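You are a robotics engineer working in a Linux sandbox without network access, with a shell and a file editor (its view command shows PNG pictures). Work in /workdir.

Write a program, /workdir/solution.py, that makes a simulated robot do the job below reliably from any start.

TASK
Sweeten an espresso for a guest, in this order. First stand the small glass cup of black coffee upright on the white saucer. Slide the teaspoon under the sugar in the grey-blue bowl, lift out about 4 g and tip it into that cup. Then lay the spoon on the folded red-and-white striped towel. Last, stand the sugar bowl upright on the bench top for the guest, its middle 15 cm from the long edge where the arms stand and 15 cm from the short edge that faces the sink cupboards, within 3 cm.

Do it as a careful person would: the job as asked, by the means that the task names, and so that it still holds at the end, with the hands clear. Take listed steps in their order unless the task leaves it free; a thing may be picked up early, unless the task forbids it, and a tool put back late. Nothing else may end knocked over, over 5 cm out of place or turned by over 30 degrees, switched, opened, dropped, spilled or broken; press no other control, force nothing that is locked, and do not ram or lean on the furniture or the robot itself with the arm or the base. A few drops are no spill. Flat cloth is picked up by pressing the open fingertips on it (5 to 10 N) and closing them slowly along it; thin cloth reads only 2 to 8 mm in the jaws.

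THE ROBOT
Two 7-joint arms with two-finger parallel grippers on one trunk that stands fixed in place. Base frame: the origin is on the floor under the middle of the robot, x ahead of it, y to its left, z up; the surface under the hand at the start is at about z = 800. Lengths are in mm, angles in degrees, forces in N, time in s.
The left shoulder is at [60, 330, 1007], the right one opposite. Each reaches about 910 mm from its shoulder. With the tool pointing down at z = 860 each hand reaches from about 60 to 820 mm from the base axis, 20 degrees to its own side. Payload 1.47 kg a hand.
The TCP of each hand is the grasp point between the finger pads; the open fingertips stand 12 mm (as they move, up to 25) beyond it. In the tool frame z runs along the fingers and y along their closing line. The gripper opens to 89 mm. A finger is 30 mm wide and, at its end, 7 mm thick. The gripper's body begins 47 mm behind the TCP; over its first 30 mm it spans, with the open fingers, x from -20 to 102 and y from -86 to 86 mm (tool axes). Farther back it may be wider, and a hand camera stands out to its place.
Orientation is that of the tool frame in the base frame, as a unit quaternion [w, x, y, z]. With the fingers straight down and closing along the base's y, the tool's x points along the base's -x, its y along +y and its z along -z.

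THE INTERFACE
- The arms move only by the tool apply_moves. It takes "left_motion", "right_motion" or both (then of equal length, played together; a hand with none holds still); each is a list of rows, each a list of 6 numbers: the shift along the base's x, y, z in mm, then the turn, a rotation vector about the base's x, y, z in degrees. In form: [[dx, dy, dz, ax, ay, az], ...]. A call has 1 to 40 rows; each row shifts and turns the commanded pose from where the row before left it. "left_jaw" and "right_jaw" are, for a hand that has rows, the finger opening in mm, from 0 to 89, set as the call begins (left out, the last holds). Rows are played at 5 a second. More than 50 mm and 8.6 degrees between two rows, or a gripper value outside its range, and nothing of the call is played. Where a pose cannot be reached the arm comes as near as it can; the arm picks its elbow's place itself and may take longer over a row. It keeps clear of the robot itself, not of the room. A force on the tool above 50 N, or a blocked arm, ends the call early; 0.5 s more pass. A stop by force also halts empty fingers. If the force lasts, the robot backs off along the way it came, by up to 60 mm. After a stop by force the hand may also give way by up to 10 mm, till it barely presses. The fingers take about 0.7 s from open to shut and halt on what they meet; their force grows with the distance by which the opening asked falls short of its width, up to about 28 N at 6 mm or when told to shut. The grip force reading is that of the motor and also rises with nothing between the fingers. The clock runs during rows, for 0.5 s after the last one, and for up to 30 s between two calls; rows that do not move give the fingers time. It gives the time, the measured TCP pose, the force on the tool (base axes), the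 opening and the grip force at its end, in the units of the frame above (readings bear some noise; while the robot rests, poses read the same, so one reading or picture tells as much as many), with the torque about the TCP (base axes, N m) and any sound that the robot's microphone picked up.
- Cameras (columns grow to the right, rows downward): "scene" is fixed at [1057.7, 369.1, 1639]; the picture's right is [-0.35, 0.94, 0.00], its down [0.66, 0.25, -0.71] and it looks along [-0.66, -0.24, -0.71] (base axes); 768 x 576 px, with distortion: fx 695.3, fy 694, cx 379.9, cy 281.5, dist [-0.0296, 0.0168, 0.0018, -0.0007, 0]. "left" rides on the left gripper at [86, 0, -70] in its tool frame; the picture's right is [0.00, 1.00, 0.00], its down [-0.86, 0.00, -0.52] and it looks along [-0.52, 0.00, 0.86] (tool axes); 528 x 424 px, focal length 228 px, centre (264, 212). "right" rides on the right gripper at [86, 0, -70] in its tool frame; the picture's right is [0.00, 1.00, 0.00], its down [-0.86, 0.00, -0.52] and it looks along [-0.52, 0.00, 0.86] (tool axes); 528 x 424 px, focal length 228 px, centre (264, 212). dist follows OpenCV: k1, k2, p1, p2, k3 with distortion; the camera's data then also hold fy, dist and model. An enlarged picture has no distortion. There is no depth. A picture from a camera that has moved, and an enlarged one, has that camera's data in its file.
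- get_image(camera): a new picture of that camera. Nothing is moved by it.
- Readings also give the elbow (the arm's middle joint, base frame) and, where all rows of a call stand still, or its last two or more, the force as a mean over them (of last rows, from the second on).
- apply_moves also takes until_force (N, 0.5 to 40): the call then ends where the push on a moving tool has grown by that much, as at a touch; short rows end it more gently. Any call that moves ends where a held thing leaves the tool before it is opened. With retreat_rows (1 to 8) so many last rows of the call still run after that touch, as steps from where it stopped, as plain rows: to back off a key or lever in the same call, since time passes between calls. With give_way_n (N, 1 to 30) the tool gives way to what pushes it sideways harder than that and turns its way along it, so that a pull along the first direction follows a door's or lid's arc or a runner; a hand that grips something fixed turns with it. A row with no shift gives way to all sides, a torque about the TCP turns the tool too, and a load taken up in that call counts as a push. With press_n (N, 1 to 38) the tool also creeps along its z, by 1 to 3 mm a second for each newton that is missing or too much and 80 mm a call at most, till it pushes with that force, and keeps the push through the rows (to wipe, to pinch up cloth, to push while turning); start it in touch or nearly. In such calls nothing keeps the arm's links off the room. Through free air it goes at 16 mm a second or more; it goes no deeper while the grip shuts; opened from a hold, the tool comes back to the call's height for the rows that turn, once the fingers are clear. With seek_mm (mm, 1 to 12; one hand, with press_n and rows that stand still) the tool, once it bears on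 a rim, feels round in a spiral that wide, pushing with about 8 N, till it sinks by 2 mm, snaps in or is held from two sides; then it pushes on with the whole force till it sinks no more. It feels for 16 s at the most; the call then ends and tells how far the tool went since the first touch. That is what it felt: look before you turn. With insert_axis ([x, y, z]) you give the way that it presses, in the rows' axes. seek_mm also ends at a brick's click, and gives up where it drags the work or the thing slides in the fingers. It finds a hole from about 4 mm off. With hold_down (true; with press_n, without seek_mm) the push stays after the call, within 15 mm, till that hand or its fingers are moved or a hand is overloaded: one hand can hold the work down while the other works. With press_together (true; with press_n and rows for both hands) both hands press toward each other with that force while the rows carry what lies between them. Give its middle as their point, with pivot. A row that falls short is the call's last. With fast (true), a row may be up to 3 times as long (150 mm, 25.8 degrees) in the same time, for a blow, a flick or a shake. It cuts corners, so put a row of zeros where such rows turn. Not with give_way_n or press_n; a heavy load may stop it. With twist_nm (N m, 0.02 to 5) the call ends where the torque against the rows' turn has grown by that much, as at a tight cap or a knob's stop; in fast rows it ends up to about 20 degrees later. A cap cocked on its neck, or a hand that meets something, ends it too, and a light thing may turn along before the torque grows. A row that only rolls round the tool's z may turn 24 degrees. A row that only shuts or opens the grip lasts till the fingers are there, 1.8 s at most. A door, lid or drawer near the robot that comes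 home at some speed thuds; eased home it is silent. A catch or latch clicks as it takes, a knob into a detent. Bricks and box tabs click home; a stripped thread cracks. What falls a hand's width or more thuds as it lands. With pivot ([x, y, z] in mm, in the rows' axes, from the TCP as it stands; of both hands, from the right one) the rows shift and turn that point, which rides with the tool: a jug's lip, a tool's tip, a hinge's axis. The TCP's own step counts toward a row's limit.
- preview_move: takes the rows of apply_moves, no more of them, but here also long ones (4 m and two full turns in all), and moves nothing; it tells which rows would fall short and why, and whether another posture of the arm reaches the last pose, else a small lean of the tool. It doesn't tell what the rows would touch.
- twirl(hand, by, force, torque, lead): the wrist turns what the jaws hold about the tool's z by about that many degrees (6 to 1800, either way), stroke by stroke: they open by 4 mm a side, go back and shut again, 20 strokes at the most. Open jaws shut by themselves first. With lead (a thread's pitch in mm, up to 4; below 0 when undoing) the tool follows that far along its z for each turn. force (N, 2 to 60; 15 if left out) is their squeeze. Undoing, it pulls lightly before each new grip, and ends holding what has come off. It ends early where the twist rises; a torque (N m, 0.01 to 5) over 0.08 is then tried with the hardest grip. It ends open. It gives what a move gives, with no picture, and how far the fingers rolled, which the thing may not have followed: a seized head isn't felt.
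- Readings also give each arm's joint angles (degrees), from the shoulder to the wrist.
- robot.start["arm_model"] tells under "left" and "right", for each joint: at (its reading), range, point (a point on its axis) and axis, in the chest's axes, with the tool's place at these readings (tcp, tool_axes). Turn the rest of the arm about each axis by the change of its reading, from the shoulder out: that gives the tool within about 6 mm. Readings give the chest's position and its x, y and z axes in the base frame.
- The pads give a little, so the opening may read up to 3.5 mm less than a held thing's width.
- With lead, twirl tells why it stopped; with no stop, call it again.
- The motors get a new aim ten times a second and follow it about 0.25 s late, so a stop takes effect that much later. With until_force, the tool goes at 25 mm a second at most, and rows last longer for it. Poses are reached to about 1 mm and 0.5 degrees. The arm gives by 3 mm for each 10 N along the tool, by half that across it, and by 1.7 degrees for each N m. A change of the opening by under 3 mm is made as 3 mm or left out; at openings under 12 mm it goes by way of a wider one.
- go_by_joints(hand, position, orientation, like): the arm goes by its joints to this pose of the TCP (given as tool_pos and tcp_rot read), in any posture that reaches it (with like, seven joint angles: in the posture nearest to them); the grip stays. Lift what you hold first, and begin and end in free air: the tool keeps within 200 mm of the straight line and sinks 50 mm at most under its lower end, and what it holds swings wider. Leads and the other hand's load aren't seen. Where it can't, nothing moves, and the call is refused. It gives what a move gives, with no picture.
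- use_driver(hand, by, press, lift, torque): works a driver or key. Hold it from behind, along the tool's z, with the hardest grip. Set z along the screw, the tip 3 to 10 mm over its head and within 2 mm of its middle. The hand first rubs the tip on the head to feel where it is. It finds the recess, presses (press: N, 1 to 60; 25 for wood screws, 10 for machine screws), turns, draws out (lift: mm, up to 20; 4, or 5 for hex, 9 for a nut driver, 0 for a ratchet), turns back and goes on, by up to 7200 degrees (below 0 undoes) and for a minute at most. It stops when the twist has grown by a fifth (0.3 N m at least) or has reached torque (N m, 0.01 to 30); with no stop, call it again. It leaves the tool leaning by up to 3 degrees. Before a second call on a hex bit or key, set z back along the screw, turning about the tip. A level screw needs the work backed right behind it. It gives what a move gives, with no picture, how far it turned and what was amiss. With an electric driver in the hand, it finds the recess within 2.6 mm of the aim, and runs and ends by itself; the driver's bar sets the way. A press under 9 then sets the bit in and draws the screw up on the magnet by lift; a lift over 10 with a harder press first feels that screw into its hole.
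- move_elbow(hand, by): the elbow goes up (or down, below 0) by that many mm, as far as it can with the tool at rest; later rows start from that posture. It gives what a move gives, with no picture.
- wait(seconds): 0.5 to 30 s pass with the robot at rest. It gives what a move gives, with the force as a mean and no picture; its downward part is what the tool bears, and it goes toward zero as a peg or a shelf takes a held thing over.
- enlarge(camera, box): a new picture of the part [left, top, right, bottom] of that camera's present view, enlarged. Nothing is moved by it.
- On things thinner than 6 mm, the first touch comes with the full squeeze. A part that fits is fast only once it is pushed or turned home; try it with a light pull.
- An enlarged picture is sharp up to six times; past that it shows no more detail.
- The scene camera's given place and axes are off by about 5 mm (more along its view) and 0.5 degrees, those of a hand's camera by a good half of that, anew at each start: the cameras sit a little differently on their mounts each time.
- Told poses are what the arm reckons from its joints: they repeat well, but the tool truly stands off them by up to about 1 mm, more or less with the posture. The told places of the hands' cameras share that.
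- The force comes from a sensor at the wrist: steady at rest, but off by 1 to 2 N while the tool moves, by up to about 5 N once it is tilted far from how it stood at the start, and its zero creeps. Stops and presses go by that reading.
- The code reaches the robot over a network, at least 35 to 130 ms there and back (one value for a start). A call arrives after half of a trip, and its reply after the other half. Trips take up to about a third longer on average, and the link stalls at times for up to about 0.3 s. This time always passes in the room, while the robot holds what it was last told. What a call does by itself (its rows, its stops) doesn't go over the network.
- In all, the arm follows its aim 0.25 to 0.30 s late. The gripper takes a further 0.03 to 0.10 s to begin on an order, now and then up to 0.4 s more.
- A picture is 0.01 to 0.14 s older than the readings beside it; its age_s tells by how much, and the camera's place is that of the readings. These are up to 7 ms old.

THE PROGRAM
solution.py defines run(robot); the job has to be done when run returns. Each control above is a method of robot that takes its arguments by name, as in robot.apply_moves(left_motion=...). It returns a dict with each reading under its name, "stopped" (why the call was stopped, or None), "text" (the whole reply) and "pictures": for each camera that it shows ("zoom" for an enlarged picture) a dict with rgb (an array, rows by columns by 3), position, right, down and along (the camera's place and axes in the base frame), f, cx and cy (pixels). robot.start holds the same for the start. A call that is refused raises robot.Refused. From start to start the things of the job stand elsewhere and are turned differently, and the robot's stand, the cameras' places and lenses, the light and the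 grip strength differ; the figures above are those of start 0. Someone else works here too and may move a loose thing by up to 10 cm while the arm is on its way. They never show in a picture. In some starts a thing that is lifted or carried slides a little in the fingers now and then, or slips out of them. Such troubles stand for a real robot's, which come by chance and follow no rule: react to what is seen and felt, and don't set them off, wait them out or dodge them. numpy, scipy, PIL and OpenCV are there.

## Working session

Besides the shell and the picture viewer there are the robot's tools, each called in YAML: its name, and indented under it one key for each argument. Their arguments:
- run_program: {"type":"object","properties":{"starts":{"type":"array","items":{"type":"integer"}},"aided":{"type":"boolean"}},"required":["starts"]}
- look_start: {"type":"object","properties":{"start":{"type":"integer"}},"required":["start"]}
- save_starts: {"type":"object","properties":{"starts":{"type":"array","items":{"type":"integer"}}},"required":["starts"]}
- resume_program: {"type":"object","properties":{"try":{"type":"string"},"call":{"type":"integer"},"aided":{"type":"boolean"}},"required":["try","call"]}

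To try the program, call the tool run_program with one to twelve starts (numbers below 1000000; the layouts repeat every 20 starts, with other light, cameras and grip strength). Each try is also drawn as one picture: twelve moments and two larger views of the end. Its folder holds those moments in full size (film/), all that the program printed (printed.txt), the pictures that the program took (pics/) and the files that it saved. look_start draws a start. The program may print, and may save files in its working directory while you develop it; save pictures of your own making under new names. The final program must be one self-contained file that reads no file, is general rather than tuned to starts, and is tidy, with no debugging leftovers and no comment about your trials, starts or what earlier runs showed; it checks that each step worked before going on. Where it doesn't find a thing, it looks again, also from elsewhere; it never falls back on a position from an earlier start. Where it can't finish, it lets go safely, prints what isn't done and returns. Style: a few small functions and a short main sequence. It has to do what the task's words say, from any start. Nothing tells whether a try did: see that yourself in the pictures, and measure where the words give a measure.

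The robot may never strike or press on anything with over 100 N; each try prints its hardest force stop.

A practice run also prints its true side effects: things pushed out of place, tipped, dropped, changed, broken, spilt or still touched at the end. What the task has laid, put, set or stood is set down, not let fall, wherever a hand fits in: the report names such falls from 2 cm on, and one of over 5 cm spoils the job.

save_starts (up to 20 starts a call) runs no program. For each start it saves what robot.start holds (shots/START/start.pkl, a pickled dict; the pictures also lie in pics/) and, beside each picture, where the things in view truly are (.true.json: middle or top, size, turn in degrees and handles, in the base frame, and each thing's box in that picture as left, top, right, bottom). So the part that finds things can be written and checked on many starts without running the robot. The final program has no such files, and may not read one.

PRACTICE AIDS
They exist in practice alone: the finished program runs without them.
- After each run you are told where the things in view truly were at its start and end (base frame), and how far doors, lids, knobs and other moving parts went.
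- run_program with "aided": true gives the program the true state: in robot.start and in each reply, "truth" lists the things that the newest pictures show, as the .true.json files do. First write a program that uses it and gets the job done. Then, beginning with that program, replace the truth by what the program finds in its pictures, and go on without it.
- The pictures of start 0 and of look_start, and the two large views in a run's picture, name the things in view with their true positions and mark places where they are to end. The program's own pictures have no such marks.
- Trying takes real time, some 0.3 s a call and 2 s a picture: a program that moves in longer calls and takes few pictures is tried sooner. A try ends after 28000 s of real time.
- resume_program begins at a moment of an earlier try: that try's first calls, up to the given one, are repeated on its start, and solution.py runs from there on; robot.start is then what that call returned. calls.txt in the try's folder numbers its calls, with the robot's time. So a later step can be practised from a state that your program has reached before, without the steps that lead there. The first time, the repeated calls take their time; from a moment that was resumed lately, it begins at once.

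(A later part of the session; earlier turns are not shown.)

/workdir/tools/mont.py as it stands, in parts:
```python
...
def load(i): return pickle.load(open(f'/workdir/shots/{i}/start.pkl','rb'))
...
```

run_program:
  starts: [400,401,402,403,404,405,406,407,408,409,410,411]

```text
start 400: the program ran to its end; ended at 293 s after 162 calls; force stops 0; side effects: none; picture: runs/042_start400/film.png
truly, at the start (base frame, mm): small glass cup middle [565.0, 483.0, 838.0], turned 179.0 degrees; saucer middle [457.0, 331.0, 810.0], turned 73.0 degrees; teaspoon middle [334.0, -188.0, 807.0], turned -165.0 degrees; sugar bowl middle [400.0, -50.0, 883.0], turned -90.0 degrees; folded tea towel middle [604.0, -31.0, 808.0], turned -61.0 degrees; coffee bench front top [420.0, 520.0, 800.0], turned -90.0 degrees; sugar box middle [400.0, -50.0, 827.0], turned -90.0 degrees
truly, at the end (base frame, mm): small glass cup middle [451.0, 341.0, 844.0], turned 129.0 degrees; saucer middle [457.0, 331.0, 810.0], turned 73.0 degrees; teaspoon middle [605.0, -31.0, 824.0], turned 32.0 degrees; sugar bowl middle [427.0, -281.0, 829.0], turned -84.0 degrees; folded tea towel middle [604.0, -31.0, 808.0], turned -61.0 degrees; coffee bench front top [420.0, 520.0, 800.0], turned -90.0 degrees; sugar box middle [400.0, -50.0, 827.0], turned -90.0 degrees; decaf coffee capsule middle [774.0, -116.0, 818.0], turned 55.0 degrees; steel waste bowl middle [820.0, -320.0, 835.0], turned -90.0 degrees; vanilla coffee capsule middle [822.0, -169.0, 818.0], turned 105.0 degrees; double-wall glass mug middle [807.0, 463.0, 852.0], turned -6.0 degrees; used vanilla coffee capsule middle [617.0, 687.0, 814.0], turned -86.0 degrees; decaf coffee capsule middle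 [823.0, -118.0, 818.0], turned -180.0 degrees; wooden capsule tray middle [825.0, -95.0, 809.0], turned -93.0 degrees; dark coffee capsule middle [783.0, -21.0, 818.0], turned -38.0 degrees; mild coffee capsule middle [827.0, -69.0, 818.0], turned 104.0 degrees
truly, parts that move: froth dial turns from -60 (shut) to 60 (open) degrees: 60 at the start, 60 to 60 on the way, 60 at the end; latte machine capsule lid turns from 0 (shut) to 85 (open) degrees: -0 at the start, -0 to -0 on the way, -0 at the end; frother button slides from 0 (shut) to 2 (open) mm: -0 at the start, -0 to -0 on the way, -0 at the end; espresso button slides from 0 (shut) to 2 (open) mm: -0 at the start, -0 to -0 on the way, -0 at the end; folding cup shelf turns from 0 (shut) to 92 (open) degrees: 92 at the start, 92 to 92 on the way, 92 at the end
The spoon slipped out of the left hand.
The job is done.

start 401: the program ran to its end; ended at 370 s after 211 calls; force stops 0; side effects: none; picture: runs/042_start401/film.png
truly, at the start (base frame, mm): small glass cup middle [655.0, 415.0, 838.0], turned 42.0 degrees; saucer middle [492.0, 102.0, 810.0], turned -170.0 degrees; teaspoon middle [419.0, -369.0, 807.0], turned 37.0 degrees; sugar bowl middle [450.0, -100.0, 883.0], turned -90.0 degrees; folded tea towel middle [653.0, -144.0, 808.0], turned 61.0 degrees; coffee bench front top [470.0, 470.0, 800.0], turned -90.0 degrees; sugar box middle [450.0, -100.0, 827.0], turned -90.0 degrees
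truly, at the end (base frame, mm): small glass cup middle [505.0, 107.0, 844.0], turned 22.0 degrees; saucer middle [492.0, 102.0, 810.0], turned -170.0 degrees; teaspoon middle [655.0, -147.0, 824.0], turned 16.0 degrees; sugar bowl middle [483.0, -330.0, 829.0], turned -90.0 degrees; folded tea towel middle [653.0, -144.0, 808.0], turned 61.0 degrees; coffee bench front top [470.0, 470.0, 800.0], turned -90.0 degrees; sugar box middle [450.0, -100.0, 827.0], turned -90.0 degrees; decaf coffee capsule middle [824.0, -166.0, 818.0], turned 55.0 degrees; steel waste bowl middle [870.0, -370.0, 835.0], turned -90.0 degrees; cup size dial middle [682.0, 695.0, 1063.0], turned to -50.0 degrees (shut -50.0, open 50.0); steam machine brew button middle [688.0, 697.0, 1031.0], slid to -0.0 (shut 0.0, open 2.0); vanilla coffee capsule middle [872.0, -219.0, 818.0], turned 105.0 degrees; used vanilla coffee capsule middle [667.0, 637.0, 814.0], turned -86.0 degrees; decaf coffee capsule middle [873.0, -168.0, 818.0], turned -180.0 degrees; wooden capsule tray middle [875.0, -145.0, 809.0], turned -93.0 degrees; dark coffee capsule middle [833.0, -71.0, 818.0], turned -38.0 degrees
truly, parts that move: froth dial turns from -60 (shut) to 60 (open) degrees: 60 at the start, 60 to 60 on the way, 60 at the end; cup size dial turns from -50 (shut) to 50 (open) degrees: -50 at the start, -50 to -50 on the way, -50 at the end; steam machine brew button slides from 0 (shut) to 2 (open) mm: -0 at the start, -0 to -0 on the way, -0 at the end; latte machine capsule lid turns from 0 (shut) to 85 (open) degrees: -0 at the start, -0 to -0 on the way, -0 at the end; steam wand turns from 0 (shut) to 72 (open) degrees: 0 at the start, 0 to 0 on the way, 0 at the end; folding cup shelf turns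 from 0 (shut) to 92 (open) degrees: 92 at the start, 92 to 92 on the way, 92 at the end
The spoon slipped out of the right hand.
The spoon slipped out of the right hand.
The job is done.

start 402: the program ran to its end; ended at 394 s after 210 calls; force stops 0; side effects: none; picture: runs/042_start402/film.png
truly, at the start (base frame, mm): small glass cup middle [771.0, 165.0, 838.0], turned 20.0 degrees; saucer middle [475.0, 120.0, 810.0], turned 160.0 degrees; teaspoon middle [591.0, -328.0, 807.0], turned -25.0 degrees; sugar bowl middle [500.0, -100.0, 883.0], turned -90.0 degrees; folded tea towel middle [720.0, -138.0, 808.0], turned 177.0 degrees; coffee bench front top [520.0, 470.0, 800.0], turned -90.0 degrees; sugar box middle [500.0, -100.0, 827.0], turned -90.0 degrees; folding cup shelf middle [701.0, 779.0, 945.0], turned to 92.0 degrees (shut 0.0, open 92.0); used vanilla coffee capsule middle [717.0, 637.0, 814.0], turned -86.0 degrees; steam wand middle [771.0, 708.0, 940.0], turned to 0.0 degrees (shut 0.0, open 72.0)
truly, at the end (base frame, mm): small glass cup middle [487.0, 127.0, 844.0], turned 23.0 degrees; saucer middle [475.0, 120.0, 810.0], turned 160.0 degrees; teaspoon middle [721.0, -138.0, 824.0], turned 16.0 degrees; sugar bowl middle [529.0, -333.0, 829.0], turned -86.0 degrees; folded tea towel middle [720.0, -138.0, 808.0], turned 177.0 degrees; coffee bench front top [520.0, 470.0, 800.0], turned -90.0 degrees; sugar box middle [500.0, -100.0, 827.0], turned -90.0 degrees; steel waste bowl middle [920.0, -370.0, 835.0], turned -90.0 degrees; decaf coffee capsule middle [874.0, -166.0, 818.0], turned 55.0 degrees; used dark coffee capsule middle [917.0, -351.0, 817.0], turned -90.0 degrees; used mild coffee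 capsule middle [924.0, -390.0, 817.0], turned -20.0 degrees; vanilla coffee capsule middle [922.0, -219.0, 818.0], turned 105.0 degrees; decaf coffee capsule middle [923.0, -168.0, 818.0], turned -180.0 degrees; used vanilla coffee capsule middle [717.0, 637.0, 814.0], turned -86.0 degrees; wooden capsule tray middle [925.0, -145.0, 809.0], turned -93.0 degrees; dark coffee capsule middle [883.0, -71.0, 818.0], turned -38.0 degrees
truly, parts that move: folding cup shelf turns from 0 (shut) to 92 (open) degrees: 92 at the start, 92 to 92 on the way, 92 at the end; steam wand turns from 0 (shut) to 72 (open) degrees: 0 at the start, 0 to 0 on the way, 0 at the end; milk spout turns from 0 (shut) to 75 (open) degrees: 0 at the start, 0 to 0 on the way, 0 at the end; froth dial turns from -60 (shut) to 60 (open) degrees: 60 at the start, 60 to 60 on the way, 60 at the end; latte machine capsule lid turns from 0 (shut) to 85 (open) degrees: -0 at the start, -0 to -0 on the way, -0 at the end
The spoon slipped out of the left hand.
The spoon slipped out of the right hand.
The job is done.

start 403: the program ran to its end; ended at 353 s after 177 calls; force stops 0; side effects: none; picture: runs/042_start403/film.png
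truly, at the start (base frame, mm): small glass cup middle [757.0, 427.0, 838.0], turned 67.0 degrees; saucer middle [519.0, 310.0, 810.0], turned 59.0 degrees; teaspoon middle [577.0, -353.0, 807.0], turned 29.0 degrees; sugar bowl middle [500.0, -100.0, 883.0], turned -90.0 degrees; folded tea towel middle [718.0, -115.0, 808.0], turned 28.0 degrees; coffee bench front top [520.0, 470.0, 800.0], turned -90.0 degrees; sugar box middle [500.0, -100.0, 827.0], turned -90.0 degrees
truly, at the end (base frame, mm): small glass cup middle [526.0, 321.0, 844.0], turned 65.0 degrees; saucer middle [519.0, 310.0, 810.0], turned 59.0 degrees; teaspoon middle [715.0, -116.0, 824.0], turned 18.0 degrees; sugar bowl middle [527.0, -328.0, 829.0], turned -86.0 degrees; folded tea towel middle [718.0, -115.0, 808.0], turned 29.0 degrees; coffee bench front top [520.0, 470.0, 800.0], turned -90.0 degrees; sugar box middle [500.0, -100.0, 827.0], turned -90.0 degrees; decaf coffee capsule middle [874.0, -166.0, 818.0], turned 55.0 degrees; steel waste bowl middle [920.0, -370.0, 835.0], turned -90.0 degrees; used dark coffee capsule middle [917.0, -351.0, 817.0], turned -90.0 degrees; used mild coffee capsule middle [924.0, -390.0, 817.0], turned -20.0 degrees; vanilla coffee capsule middle [922.0, -219.0, 818.0], turned 105.0 degrees; decaf coffee capsule middle [923.0, -168.0, 818.0], turned -180.0 degrees; cup size dial middle [732.0, 695.0, 1063.0], turned to -50.0 degrees (shut -50.0, open 50.0); steam machine brew button middle [738.0, 697.0, 1031.0], slid to -0.0 (shut 0.0, open 2.0); wooden capsule tray middle [925.0, -145.0, 809.0], turned -93.0 degrees
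truly, parts that move: froth dial turns from -60 (shut) to 60 (open) degrees: 60 at the start, 60 to 60 on the way, 60 at the end; cup size dial turns from -50 (shut) to 50 (open) degrees: -50 at the start, -50 to -50 on the way, -50 at the end; steam machine brew button slides from 0 (shut) to 2 (open) mm: -0 at the start, -0 to -0 on the way, -0 at the end; latte machine capsule lid turns from 0 (shut) to 85 (open) degrees: -0 at the start, -0 to -0 on the way, -0 at the end; steam wand turns from 0 (shut) to 72 (open) degrees: 0 at the start, 0 to 0 on the way, 0 at the end
The job is done.

start 404: the program ran to its end; ended at 379 s after 214 calls; force stops 0; side effects: none; picture: runs/042_start404/film.png
truly, at the start (base frame, mm): small glass cup middle [615.0, 347.0, 838.0], turned 23.0 degrees; saucer middle [408.0, 219.0, 810.0], turned -77.0 degrees; teaspoon middle [435.0, -428.0, 807.0], turned 114.0 degrees; sugar bowl middle [450.0, -100.0, 883.0], turned -90.0 degrees; folded tea towel middle [673.0, 42.0, 808.0], turned 29.0 degrees; coffee bench front top [470.0, 470.0, 800.0], turned -90.0 degrees; sugar box middle [450.0, -100.0, 827.0], turned -90.0 degrees
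truly, at the end (base frame, mm): small glass cup middle [415.0, 230.0, 844.0], turned 52.0 degrees; saucer middle [408.0, 219.0, 810.0], turned -77.0 degrees; teaspoon middle [656.0, 29.0, 824.0], turned 31.0 degrees; sugar bowl middle [482.0, -328.0, 829.0], turned -90.0 degrees; folded tea towel middle [673.0, 41.0, 808.0], turned 29.0 degrees; coffee bench front top [470.0, 470.0, 800.0], turned -90.0 degrees; sugar box middle [450.0, -100.0, 827.0], turned -90.0 degrees; decaf coffee capsule middle [824.0, -166.0, 818.0], turned 55.0 degrees; steel waste bowl middle [870.0, -370.0, 835.0], turned -90.0 degrees; used mild coffee capsule middle [874.0, -390.0, 817.0], turned -20.0 degrees; vanilla coffee capsule middle [872.0, -219.0, 818.0], turned 105.0 degrees; used vanilla coffee capsule middle [667.0, 637.0, 814.0], turned -86.0 degrees; decaf coffee capsule middle [873.0, -168.0, 818.0], turned -180.0 degrees; wooden capsule tray middle [875.0, -145.0, 809.0], turned -93.0 degrees; dark coffee capsule middle [833.0, -71.0, 818.0], turned -38.0 degrees; vanilla coffee capsule middle [918.0, -219.0, 818.0], turned -101.0 degrees
truly, parts that move: milk spout turns from 0 (shut) to 75 (open) degrees: 0 at the start, 0 to 0 on the way, 0 at the end; froth dial turns from -60 (shut) to 60 (open) degrees: 60 at the start, 60 to 60 on the way, 60 at the end; latte machine capsule lid turns from 0 (shut) to 85 (open) degrees: -0 at the start, -0 to -0 on the way, -0 at the end
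The spoon slipped out of the right hand.
The spoon slipped out of the right hand.
The spoon slipped out of the right hand.
The job is done.

start 405: the program ran to its end; ended at 272 s after 150 calls; force stops 0; side effects: none; picture: runs/042_start405/film.png
truly, at the start (base frame, mm): small glass cup middle [638.0, 425.0, 838.0], turned -84.0 degrees; saucer middle [526.0, 150.0, 810.0], turned 82.0 degrees; teaspoon middle [442.0, -181.0, 807.0], turned -164.0 degrees; sugar bowl middle [450.0, -50.0, 883.0], turned -90.0 degrees; folded tea towel middle [660.0, -259.0, 808.0], turned 24.0 degrees; coffee bench front top [470.0, 520.0, 800.0], turned -90.0 degrees; sugar box middle [450.0, -50.0, 827.0], turned -90.0 degrees; cup size dial middle [682.0, 745.0, 1063.0], turned to -50.0 degrees (shut -50.0, open 50.0); steam machine brew button middle [688.0, 747.0, 1031.0], slid to -0.0 (shut 0.0, open 2.0); folding cup shelf middle [651.0, 828.0, 945.0], turned to 92.0 degrees (shut 0.0, open 92.0); steam machine capsule lid middle [727.0, 807.0, 1105.0], turned to -0.0 degrees (shut 0.0, open 100.0); steam wand middle [721.0, 757.0, 940.0], turned to 0.0 degrees (shut 0.0, open 72.0); used vanilla coffee capsule middle [667.0, 687.0, 814.0], turned -86.0 degrees
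truly, at the end (base frame, mm): small glass cup middle [517.0, 143.0, 844.0], turned -135.0 degrees; saucer middle [526.0, 150.0, 810.0], turned 82.0 degrees; teaspoon middle [662.0, -261.0, 824.0], turned 7.0 degrees; sugar bowl middle [482.0, -280.0, 829.0], turned -90.0 degrees; folded tea towel middle [660.0, -260.0, 808.0], turned 24.0 degrees; coffee bench front top [470.0, 520.0, 800.0], turned -90.0 degrees; sugar box middle [450.0, -50.0, 827.0], turned -90.0 degrees; decaf coffee capsule middle [824.0, -116.0, 818.0], turned 55.0 degrees; steel waste bowl middle [870.0, -320.0, 835.0], turned -90.0 degrees; used dark coffee capsule middle [867.0, -301.0, 817.0], turned -90.0 degrees; used mild coffee capsule middle [874.0, -340.0, 817.0], turned -20.0 degrees; vanilla coffee capsule middle [872.0, -169.0, 818.0], turned 105.0 degrees; decaf coffee capsule middle [873.0, -118.0, 818.0], turned -180.0 degrees; cup size dial middle [682.0, 745.0, 1063.0], turned to -50.0 degrees (shut -50.0, open 50.0); wooden capsule tray middle [875.0, -95.0, 809.0], turned -93.0 degrees; steam machine brew button middle [688.0, 747.0, 1031.0], slid to -0.0 (shut 0.0, open 2.0)
truly, parts that move: cup size dial turns from -50 (shut) to 50 (open) degrees: -50 at the start, -50 to -50 on the way, -50 at the end; steam machine brew button slides from 0 (shut) to 2 (open) mm: -0 at the start, -0 to -0 on the way, -0 at the end; folding cup shelf turns from 0 (shut) to 92 (open) degrees: 92 at the start, 92 to 92 on the way, 92 at the end; steam machine capsule lid turns from 0 (shut) to 100 (open) degrees: -0 at the start, -0 to -0 on the way, -0 at the end; steam wand turns from 0 (shut) to 72 (open) degrees: 0 at the start, 0 to 0 on the way, 0 at the end; froth dial turns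 from -60 (shut) to 60 (open) degrees: 60 at the start, 60 to 60 on the way, 60 at the end; latte machine capsule lid turns from 0 (shut) to 85 (open) degrees: -0 at the start, -0 to -0 on the way, -0 at the end; frother button slides from 0 (shut) to 2 (open) mm: -0 at the start, -0 to -0 on the way, -0 at the end
The job is done.

start 406: the program ran to its end; ended at 263 s after 144 calls; force stops 0; side effects: none; picture: runs/042_start406/film.png
truly, at the start (base frame, mm): small glass cup middle [674.0, 202.0, 838.0], turned -161.0 degrees; saucer middle [504.0, 395.0, 810.0], turned -171.0 degrees; teaspoon middle [445.0, -350.0, 807.0], turned -55.0 degrees; sugar bowl middle [450.0, -50.0, 883.0], turned -90.0 degrees; folded tea towel middle [665.0, -143.0, 808.0], turned 9.0 degrees; coffee bench front top [470.0, 520.0, 800.0], turned -90.0 degrees; steam wand middle [721.0, 758.0, 940.0], turned to 0.0 degrees (shut 0.0, open 72.0); used vanilla coffee capsule middle [667.0, 687.0, 814.0], turned -86.0 degrees; steam machine drip tray middle [692.0, 783.0, 828.0], turned -55.0 degrees; sugar box middle [450.0, -50.0, 827.0], turned -90.0 degrees; double-wall glass mug middle [801.0, 684.0, 852.0], turned 56.0 degrees; steam espresso machine middle [814.0, 868.0, 956.0], turned -55.0 degrees
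truly, at the end (base frame, mm): small glass cup middle [497.0, 383.0, 844.0], turned -124.0 degrees; saucer middle [504.0, 395.0, 810.0], turned -171.0 degrees; teaspoon middle [665.0, -144.0, 824.0], turned 17.0 degrees; sugar bowl middle [484.0, -279.0, 829.0], turned -90.0 degrees; folded tea towel middle [665.0, -142.0, 808.0], turned 9.0 degrees; coffee bench front top [470.0, 520.0, 800.0], turned -90.0 degrees; sugar box middle [450.0, -50.0, 827.0], turned -90.0 degrees; decaf coffee capsule middle [824.0, -116.0, 818.0], turned 55.0 degrees; steel waste bowl middle [870.0, -320.0, 835.0], turned -90.0 degrees; used mild coffee capsule middle [874.0, -340.0, 817.0], turned -20.0 degrees; vanilla coffee capsule middle [872.0, -169.0, 818.0], turned 105.0 degrees; decaf coffee capsule middle [873.0, -118.0, 818.0], turned -180.0 degrees; wooden capsule tray middle [875.0, -95.0, 809.0], turned -93.0 degrees; dark coffee capsule middle [833.0, -21.0, 818.0], turned -38.0 degrees; used vanilla coffee capsule middle [667.0, 687.0, 814.0], turned -86.0 degrees; vanilla coffee capsule middle [918.0, -168.0, 818.0], turned -101.0 degrees
truly, parts that move: steam wand turns from 0 (shut) to 72 (open) degrees: 0 at the start, 0 to 0 on the way, 0 at the end; milk spout turns from 0 (shut) to 75 (open) degrees: 0 at the start, 0 to 0 on the way, 0 at the end; froth dial turns from -60 (shut) to 60 (open) degrees: 60 at the start, 60 to 60 on the way, 60 at the end; latte machine capsule lid turns from 0 (shut) to 85 (open) degrees: -0 at the start, -0 to -0 on the way, -0 at the end; frother button slides from 0 (shut) to 2 (open) mm: -0 at the start, -0 to -0 on the way, -0 at the end; long coffee button slides from 0 (shut) to 2 (open) mm: -0 at the start, -0 to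 -0 on the way, -0 at the end; latte button slides from 0 (shut) to 2 (open) mm: -0 at the start, -0 to -0 on the way, -0 at the end
The spoon slipped out of the left hand.
The job is done.

start 407: the program ran to its end; ended at 234 s after 130 calls; force stops 0; side effects: none; picture: runs/042_start407/film.png
truly, at the start (base frame, mm): small glass cup middle [700.0, 472.0, 838.0], turned -160.0 degrees; saucer middle [433.0, 385.0, 810.0], turned 20.0 degrees; teaspoon middle [412.0, -246.0, 807.0], turned 156.0 degrees; sugar bowl middle [450.0, -50.0, 883.0], turned -90.0 degrees; folded tea towel middle [647.0, -90.0, 808.0], turned 5.0 degrees; coffee bench front top [470.0, 520.0, 800.0], turned -90.0 degrees; sugar box middle [450.0, -50.0, 827.0], turned -90.0 degrees
truly, at the end (base frame, mm): small glass cup middle [424.0, 391.0, 844.0], turned 153.0 degrees; saucer middle [433.0, 385.0, 810.0], turned 20.0 degrees; teaspoon middle [649.0, -91.0, 824.0], turned 22.0 degrees; sugar bowl middle [485.0, -281.0, 829.0], turned -90.0 degrees; folded tea towel middle [647.0, -90.0, 808.0], turned 5.0 degrees; coffee bench front top [470.0, 520.0, 800.0], turned -90.0 degrees; sugar box middle [450.0, -50.0, 827.0], turned -90.0 degrees; steel waste bowl middle [870.0, -320.0, 835.0], turned -90.0 degrees; decaf coffee capsule middle [824.0, -116.0, 818.0], turned 55.0 degrees; used dark coffee capsule middle [867.0, -301.0, 817.0], turned -90.0 degrees; vanilla coffee capsule middle [872.0, -169.0, 818.0], turned 105.0 degrees; decaf coffee capsule middle [873.0, -118.0, 818.0], turned -180.0 degrees; cup size dial middle [682.0, 745.0, 1063.0], turned to -50.0 degrees (shut -50.0, open 50.0); wooden capsule tray middle [875.0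, -95.0, 809.0], turned -93.0 degrees; dark coffee capsule middle [833.0, -21.0, 818.0], turned -38.0 degrees; steam machine brew button middle [688.0, 747.0, 1031.0], slid to -0.0 (shut 0.0, open 2.0)
truly, parts that move: milk spout turns from 0 (shut) to 75 (open) degrees: 0 at the start, 0 to 0 on the way, 0 at the end; froth dial turns from -60 (shut) to 60 (open) degrees: 60 at the start, 60 to 60 on the way, 60 at the end; latte machine capsule lid turns from 0 (shut) to 85 (open) degrees: -0 at the start, -0 to -0 on the way, -0 at the end; espresso button slides from 0 (shut) to 2 (open) mm: -0 at the start, -0 to -0 on the way, -0 at the end; long coffee button slides from 0 (shut) to 2 (open) mm: -0 at the start, -0 to -0 on the way, -0 at the end; steam machine brew button slides from 0 (shut) to 2 (open) mm: -0 at the start, -0 to -0 on the way, -0 at the end; cup size dial turns from -50 (shut) to 50 (open) degrees: -50 at the start, -50 to -50 on the way, -50 at the end; steam wand turns from 0 (shut) to 72 (open) degrees: 0 at the start, 0 to 0 on the way, 0 at the end
The job is done.

start 408: the program ran to its end; ended at 246 s after 130 calls; force stops 0; side effects: none; picture: runs/042_start408/film.png
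truly, at the start (base frame, mm): small glass cup middle [676.0, 284.0, 838.0], turned 164.0 degrees; saucer middle [455.0, 337.0, 810.0], turned 49.0 degrees; teaspoon middle [584.0, -365.0, 807.0], turned 42.0 degrees; sugar bowl middle [450.0, -50.0, 883.0], turned -90.0 degrees; folded tea towel middle [646.0, -136.0, 808.0], turned 149.0 degrees; coffee bench front top [470.0, 520.0, 800.0], turned -90.0 degrees; sugar box middle [450.0, -50.0, 827.0], turned -90.0 degrees; cup size dial middle [682.0, 745.0, 1063.0], turned to -50.0 degrees (shut -50.0, open 50.0); steam machine brew button middle [688.0, 747.0, 1031.0], slid to -0.0 (shut 0.0, open 2.0); folding cup shelf middle [651.0, 828.0, 945.0], turned to 92.0 degrees (shut 0.0, open 92.0); steam machine capsule lid middle [727.0, 807.0, 1105.0], turned to -0.0 degrees (shut 0.0, open 100.0); steam wand middle [721.0, 757.0, 940.0], turned to 0.0 degrees (shut 0.0, open 72.0)
truly, at the end (base frame, mm): small glass cup middle [446.0, 345.0, 844.0], turned 133.0 degrees; saucer middle [455.0, 337.0, 810.0], turned 49.0 degrees; teaspoon middle [643.0, -134.0, 824.0], turned 18.0 degrees; sugar bowl middle [477.0, -282.0, 829.0], turned -87.0 degrees; folded tea towel middle [646.0, -137.0, 808.0], turned 149.0 degrees; coffee bench front top [470.0, 520.0, 800.0], turned -90.0 degrees; sugar box middle [450.0, -50.0, 827.0], turned -90.0 degrees; steel waste bowl middle [870.0, -320.0, 835.0], turned -90.0 degrees; decaf coffee capsule middle [824.0, -116.0, 818.0], turned 55.0 degrees; used dark coffee capsule middle [867.0, -301.0, 817.0], turned -90.0 degrees; used mild coffee capsule middle [874.0, -340.0, 817.0], turned -20.0 degrees; vanilla coffee capsule middle [872.0, -169.0, 818.0], turned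 105.0 degrees; decaf coffee capsule middle [873.0, -118.0, 818.0], turned -180.0 degrees; cup size dial middle [682.0, 745.0, 1063.0], turned to -50.0 degrees (shut -50.0, open 50.0); wooden capsule tray middle [875.0, -95.0, 809.0], turned -93.0 degrees; dark coffee capsule middle [833.0, -21.0, 818.0], turned -38.0 degrees
truly, parts that move: cup size dial turns from -50 (shut) to 50 (open) degrees: -50 at the start, -50 to -50 on the way, -50 at the end; steam machine brew button slides from 0 (shut) to 2 (open) mm: -0 at the start, -0 to -0 on the way, -0 at the end; folding cup shelf turns from 0 (shut) to 92 (open) degrees: 92 at the start, 92 to 92 on the way, 92 at the end; steam machine capsule lid turns from 0 (shut) to 100 (open) degrees: -0 at the start, -0 to -0 on the way, -0 at the end; steam wand turns from 0 (shut) to 72 (open) degrees: 0 at the start, 0 to 0 on the way, 0 at the end; froth dial turns from -60 (shut) to 60 (open) degrees: 60 at the start, 60 to 60 on the way, 60 at the end; latte machine capsule lid turns from 0 (shut) to 85 (open) degrees: -0 at the start, -0 to -0 on the way, -0 at the end; espresso button slides from 0 (shut) to 2 (open) mm: -0 at the start, -0 to -0 on the way, -0 at the end
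The job is done.

start 409: the program ran to its end; ended at 466 s after 250 calls; force stops 0; side effects: none; picture: runs/042_start409/film.png
truly, at the start (base frame, mm): small glass cup middle [717.0, 223.0, 838.0], turned -173.0 degrees; saucer middle [384.0, 318.0, 810.0], turned -17.0 degrees; teaspoon middle [407.0, -302.0, 807.0], turned 172.0 degrees; sugar bowl middle [400.0, -50.0, 883.0], turned -90.0 degrees; folded tea towel middle [619.0, -71.0, 808.0], turned -84.0 degrees; coffee bench front top [420.0, 520.0, 800.0], turned -90.0 degrees; sugar box middle [400.0, -50.0, 827.0], turned -90.0 degrees; cup size dial middle [632.0, 745.0, 1063.0], turned to -50.0 degrees (shut -50.0, open 50.0); steam machine brew button middle [638.0, 747.0, 1031.0], slid to -0.0 (shut 0.0, open 2.0); folding cup shelf middle [601.0, 828.0, 945.0], turned to 92.0 degrees (shut 0.0, open 92.0); steam machine capsule lid middle [677.0, 807.0, 1105.0], turned to -0.0 degrees (shut 0.0, open 100.0); steam wand middle [671.0, 757.0, 940.0], turned to 0.0 degrees (shut 0.0, open 72.0); used vanilla coffee capsule middle [617.0, 687.0, 814.0], turned -86.0 degrees; decaf coffee capsule middle [774.0, -116.0, 818.0], turned 55.0 degrees
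truly, at the end (base frame, mm): small glass cup middle [381.0, 308.0, 844.0], turned -101.0 degrees; saucer middle [384.0, 318.0, 810.0], turned -17.0 degrees; teaspoon middle [625.0, -72.0, 824.0], turned 24.0 degrees; sugar bowl middle [429.0, -282.0, 829.0], turned -88.0 degrees; folded tea towel middle [619.0, -71.0, 808.0], turned -84.0 degrees; coffee bench front top [420.0, 520.0, 800.0], turned -90.0 degrees; sugar box middle [400.0, -50.0, 827.0], turned -90.0 degrees; decaf coffee capsule middle [774.0, -116.0, 818.0], turned 55.0 degrees; steel waste bowl middle [820.0, -320.0, 835.0], turned -90.0 degrees; vanilla coffee capsule middle [822.0, -169.0, 818.0], turned 105.0 degrees; cup size dial middle [632.0, 745.0, 1063.0], turned to -50.0 degrees (shut -50.0, open 50.0); steam machine brew button middle [638.0, 747.0, 1031.0], slid to -0.0 (shut 0.0, open 2.0); double-wall glass mug middle [807.0, 463.0, 852.0], turned -6.0 degrees; used vanilla coffee capsule middle [617.0, 687.0, 814.0], turned -86.0 degrees; decaf coffee capsule middle [823.0, -118.0, 818.0], turned -180.0 degrees; wooden capsule tray middle [825.0, -95.0, 809.0], turned -93.0 degrees
truly, parts that move: cup size dial turns from -50 (shut) to 50 (open) degrees: -50 at the start, -50 to -50 on the way, -50 at the end; steam machine brew button slides from 0 (shut) to 2 (open) mm: -0 at the start, -0 to -0 on the way, -0 at the end; folding cup shelf turns from 0 (shut) to 92 (open) degrees: 92 at the start, 92 to 92 on the way, 92 at the end; steam machine capsule lid turns from 0 (shut) to 100 (open) degrees: -0 at the start, -0 to -0 on the way, -0 at the end; steam wand turns from 0 (shut) to 72 (open) degrees: 0 at the start, 0 to 0 on the way, 0 at the end; froth dial turns from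 -60 (shut) to 60 (open) degrees: 60 at the start, 60 to 60 on the way, 60 at the end; latte machine capsule lid turns from 0 (shut) to 85 (open) degrees: -0 at the start, -0 to -0 on the way, -0 at the end; frother button slides from 0 (shut) to 2 (open) mm: -0 at the start, -0 to -0 on the way, -0 at the end
The spoon slipped out of the left hand.
The spoon slipped out of the right hand.
The job is done.

start 410: the program ran to its end; ended at 355 s after 190 calls; force stops 0; side effects: none; picture: runs/042_start410/film.png
truly, at the start (base frame, mm): small glass cup middle [660.0, 314.0, 838.0], turned 130.0 degrees; saucer middle [360.0, 441.0, 810.0], turned 174.0 degrees; teaspoon middle [396.0, -306.0, 807.0], turned -3.0 degrees; sugar bowl middle [400.0, 0.0, 883.0], turned -90.0 degrees; folded tea towel middle [602.0, -39.0, 808.0], turned -108.0 degrees; coffee bench front top [420.0, 570.0, 800.0], turned -90.0 degrees; sugar box middle [400.0, 0.0, 827.0], turned -90.0 degrees; used vanilla coffee capsule middle [618.0, 737.0, 814.0], turned -86.0 degrees; steam wand middle [671.0, 807.0, 940.0], turned to 0.0 degrees (shut 0.0, open 72.0); steam machine drip tray middle [642.0, 833.0, 828.0], turned -55.0 degrees
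truly, at the end (base frame, mm): small glass cup middle [361.0, 450.0, 844.0], turned 88.0 degrees; saucer middle [360.0, 441.0, 810.0], turned 174.0 degrees; teaspoon middle [604.0, -38.0, 824.0], turned 28.0 degrees; sugar bowl middle [428.0, -229.0, 829.0], turned -90.0 degrees; folded tea towel middle [602.0, -38.0, 808.0], turned -108.0 degrees; coffee bench front top [420.0, 570.0, 800.0], turned -90.0 degrees; sugar box middle [400.0, 1.0, 827.0], turned -90.0 degrees; decaf coffee capsule middle [774.0, -66.0, 818.0], turned 55.0 degrees; steel waste bowl middle [820.0, -270.0, 835.0], turned -90.0 degrees; used mild coffee capsule middle [824.0, -290.0, 817.0], turned -20.0 degrees; vanilla coffee capsule middle [822.0, -119.0, 818.0], turned 105.0 degrees; milk spout middle [832.0, 282.0, 979.0], turned to 0.0 degrees (shut 0.0, open 75.0); double-wall glass mug middle [807.0, 513.0, 852.0], turned -6.0 degrees; decaf coffee capsule middle [823.0, -68.0, 818.0], turned -180.0 degrees; froth dial middle [842.0, 236.0, 1029.0], turned to 60.0 degrees (shut -60.0, open 60.0); wooden capsule tray middle [825.0, -45.0, 809.0], turned -93.0 degrees
truly, parts that move: steam wand turns from 0 (shut) to 72 (open) degrees: 0 at the start, 0 to 0 on the way, 0 at the end; milk spout turns from 0 (shut) to 75 (open) degrees: 0 at the start, 0 to 0 on the way, 0 at the end; froth dial turns from -60 (shut) to 60 (open) degrees: 60 at the start, 60 to 60 on the way, 60 at the end; latte machine capsule lid turns from 0 (shut) to 85 (open) degrees: -0 at the start, -0 to -0 on the way, -0 at the end; frother button slides from 0 (shut) to 2 (open) mm: -0 at the start, -0 to -0 on the way, -0 at the end; cup size dial turns from -50 (shut) to 50 (open) degrees: -50 at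 the start, -50 to -50 on the way, -50 at the end
The spoon slipped out of the left hand.
The job is done.

start 411: the program ran to its end; ended at 322 s after 186 calls; force stops 0; side effects: none; picture: runs/042_start411/film.png
truly, at the start (base frame, mm): small glass cup middle [776.0, 287.0, 838.0], turned -167.0 degrees; saucer middle [537.0, 363.0, 810.0], turned 168.0 degrees; teaspoon middle [404.0, -266.0, 807.0], turned 92.0 degrees; sugar bowl middle [500.0, -100.0, 883.0], turned -90.0 degrees; folded tea towel middle [690.0, -117.0, 808.0], turned -110.0 degrees; coffee bench front top [520.0, 470.0, 800.0], turned -90.0 degrees; sugar box middle [500.0, -100.0, 827.0], turned -90.0 degrees; folding cup shelf middle [701.0, 778.0, 945.0], turned to 92.0 degrees (shut 0.0, open 92.0)
truly, at the end (base frame, mm): small glass cup middle [527.0, 357.0, 844.0], turned -144.0 degrees; saucer middle [537.0, 363.0, 810.0], turned 168.0 degrees; teaspoon middle [693.0, -127.0, 824.0], turned 6.0 degrees; sugar bowl middle [534.0, -327.0, 829.0], turned -90.0 degrees; folded tea towel middle [690.0, -117.0, 808.0], turned -110.0 degrees; coffee bench front top [520.0, 470.0, 800.0], turned -90.0 degrees; sugar box middle [500.0, -100.0, 827.0], turned -90.0 degrees; decaf coffee capsule middle [874.0, -166.0, 818.0], turned 55.0 degrees; steel waste bowl middle [920.0, -370.0, 835.0], turned -90.0 degrees; vanilla coffee capsule middle [922.0, -219.0, 818.0], turned 105.0 degrees; decaf coffee capsule middle [923.0, -168.0, 818.0], turned -180.0 degrees; wooden capsule tray middle [925.0, -145.0, 809.0], turned -93.0 degrees; dark coffee capsule middle [883.0, -71.0, 818.0], turned -38.0 degrees; used vanilla coffee capsule middle [717.0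, 637.0, 814.0], turned -86.0 degrees; vanilla coffee capsule middle [968.0, -219.0, 818.0], turned -101.0 degrees
truly, parts that move: folding cup shelf turns from 0 (shut) to 92 (open) degrees: 92 at the start, 92 to 92 on the way, 92 at the end; froth dial turns from -60 (shut) to 60 (open) degrees: 60 at the start, 60 to 60 on the way, 60 at the end; latte machine capsule lid turns from 0 (shut) to 85 (open) degrees: -0 at the start, -0 to -0 on the way, -0 at the end; steam wand turns from 0 (shut) to 72 (open) degrees: 0 at the start, 0 to 0 on the way, 0 at the end; long coffee button slides from 0 (shut) to 2 (open) mm: -0 at the start, -0 to -0 on the way, -0 at the end; latte button slides from 0 (shut) to 2 (open) mm: -0 at the start, -0 to -0 on the way, -0 at the end
The spoon slipped out of the right hand.
The spoon slipped out of the right hand.
The job is done.
```

```bash
cd /workdir && cp solution.py exp/solution_final_v1.py && ls runs/042_start400/pics | head -80 | tr '\n' ' '; cat runs/042_start400/pics/$(ls runs/042_start400/pics | grep json | tail -1); ls runs/042_start400/film; sed -n 85,110p runs/042_start400/calls.txt | tr '\n' ';'
```

```text
000_left.json 000_left.png 000_right.json 000_right.png 000_scene.json 000_scene.png 001_left.json 001_left.png 002_right.json 002_right.png 005_right.json 005_right.png 008_left.json 008_left.png 009_zoom.json 009_zoom.png 011_left.json 011_left.png 012_zoom.json 012_zoom.png 015_zoom.json 015_zoom.png 017_zoom.json 017_zoom.png 020_zoom.json 020_zoom.png 025_zoom.json 025_zoom.png 027_zoom.json 027_zoom.png 033_zoom.json 033_zoom.png 034_zoom.json 034_zoom.png 040_right.json 040_right.png 041_zoom.json 041_zoom.png 044_right.json 044_right.png 045_zoom.json 045_zoom.png 049_zoom.json 049_zoom.png 051_zoom.json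 051_zoom.png 054_zoom.json 054_zoom.png 075_zoom.json 075_zoom.png 081_zoom.json 081_zoom.png 092_zoom.json 092_zoom.png 094_zoom.json 094_zoom.png 099_zoom.json 099_zoom.png 100_zoom.json 100_zoom.png 104_zoom.json 104_zoom.png 107_right.json 107_right.png 128_right.json 128_right.png 131_right.json 131_right.png 132_zoom.json 132_zoom.png 135_zoom.json 135_zoom.png 137_zoom.json 137_zoom.png 139_zoom.json 139_zoom.png 155_zoom.json 155_zoom.png 157_zoom.json 157_zoom.png {"position": [471.2, -194.2, 1032.9], "right": [1.0, 0.0003, 0.0011], "down": [-0.0003, -0.8567, 0.5158], "along": [0.001, -0.5158, -0.8567], "f": 548.5, "cx": 386.4, "cy": 260.0, "age_s": 0.019}00_0s.png
01_18s.png
02_41s.png
03_59s.png
04_77s.png
05_96s.png
06_124s.png
07_154s.png
08_184s.png
09_219s.png
10_258s.png
11_293s.png
85 166.5 s apply_moves;86 167.4 s go_by_joints;87 168.3 s apply_moves;88 169.8 s apply_moves;89 173.2 s go_by_joints;90 174.1 s apply_moves;91 175.4 s apply_moves;92 176.7 s apply_moves;93 178.2 s apply_moves;94 179.0 s apply_moves;95 183.8 s apply_moves;96 186.2 s go_by_joints;97 187.1 s apply_moves;98 188.2 s apply_moves;99 189.0 s apply_moves;100 189.9 s go_by_joints;101 190.8 s apply_moves;102 193.1 s apply_moves;103 193.2 s get_image;104 195.3 s apply_moves;105 195.4 s get_image;106 201.4 s enlarge;107 206.1 s apply_moves;108 206.2 s enlarge;109 211.1 s apply_moves;110 211.2 s enlarge;
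```

View /workdir/runs/042_start409/film.png

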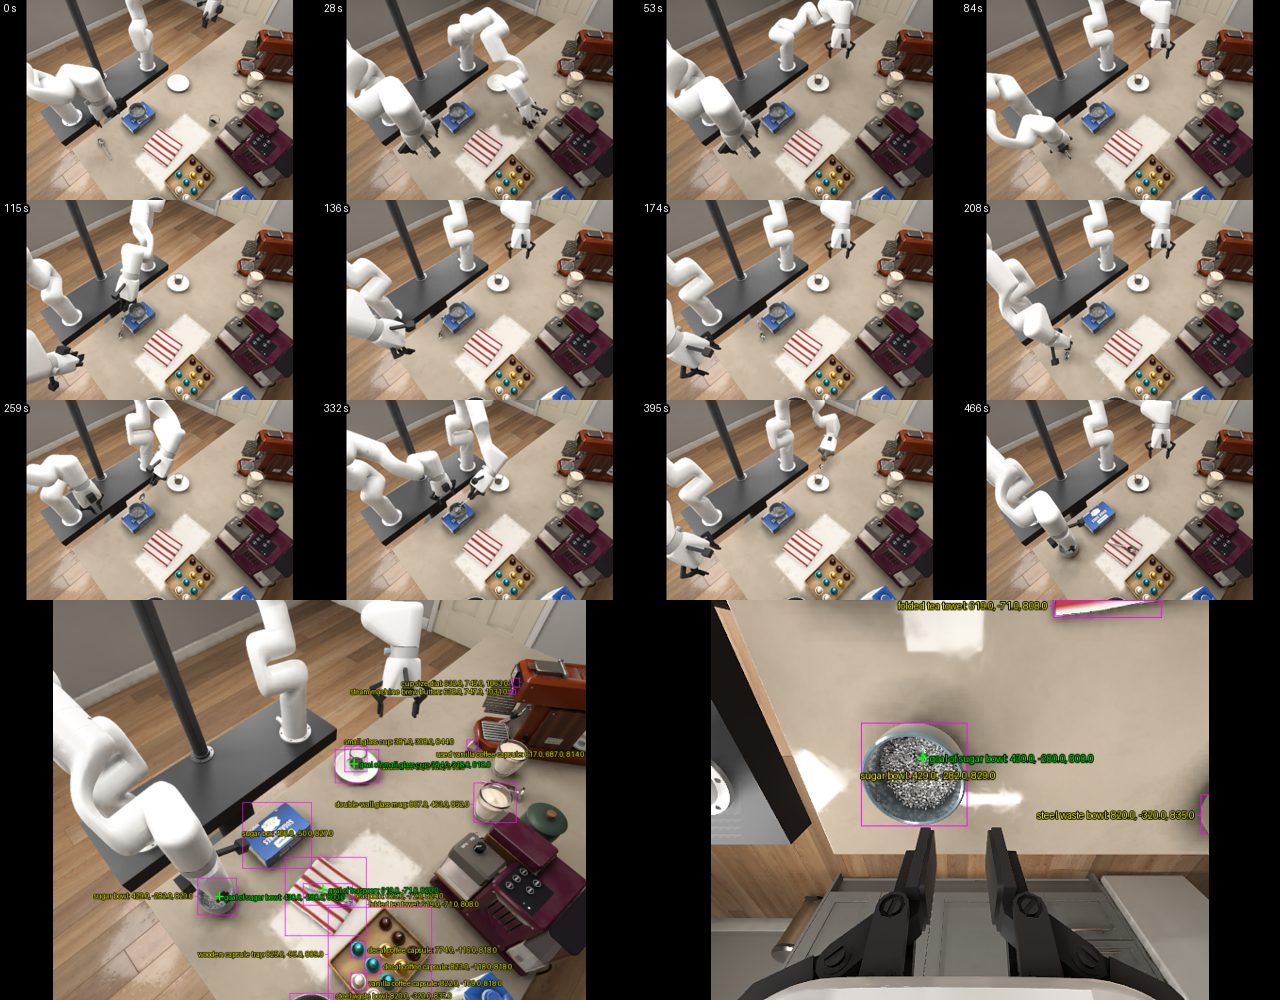

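```bash
cd /workdir && cat > tools/sugar.py <<'E'
import sys,glob,json,cv2,numpy as np
rows=[]
for d in sorted(glob.glob(f'/workdir/runs/{sys.argv[1]}*')):
    F=sorted(f for f in glob.glob(d+'/pics/*.json') if 'scene' not in f and 'true' not in f); J=[json.load(open(f)) for f in F]
    heap=[i for i,(f,j) in enumerate(zip(F,J)) if 'zoom' in f and abs(j['position'][2]-985)<4 and j['along'][0]>0.5 and abs(j['along'][1])<0.05]
    k=heap[-1]; n=next(i for i in range(k,len(F)) if 'right' in F[i])
    ims=[cv2.resize(cv2.imread(F[i][:-4]+'png'),(240,193),interpolation=cv2.INTER_AREA) for i in (k,n-2,n-1)]
    cv2.putText(ims[0],d[-3:]+f' x{len(heap)//2}',(4,16),0,.55,(0,255,255),2)
    rows.append(np.hstack(ims))
rows+=[rows[0]*0]*(len(rows)%2)
cv2.imwrite('/workdir/view/a.png',np.vstack([np.hstack(rows[i:i+2]) for i in range(0,len(rows),2)]))
E
python tools/sugar.py 042
```

```text
(no output)
```

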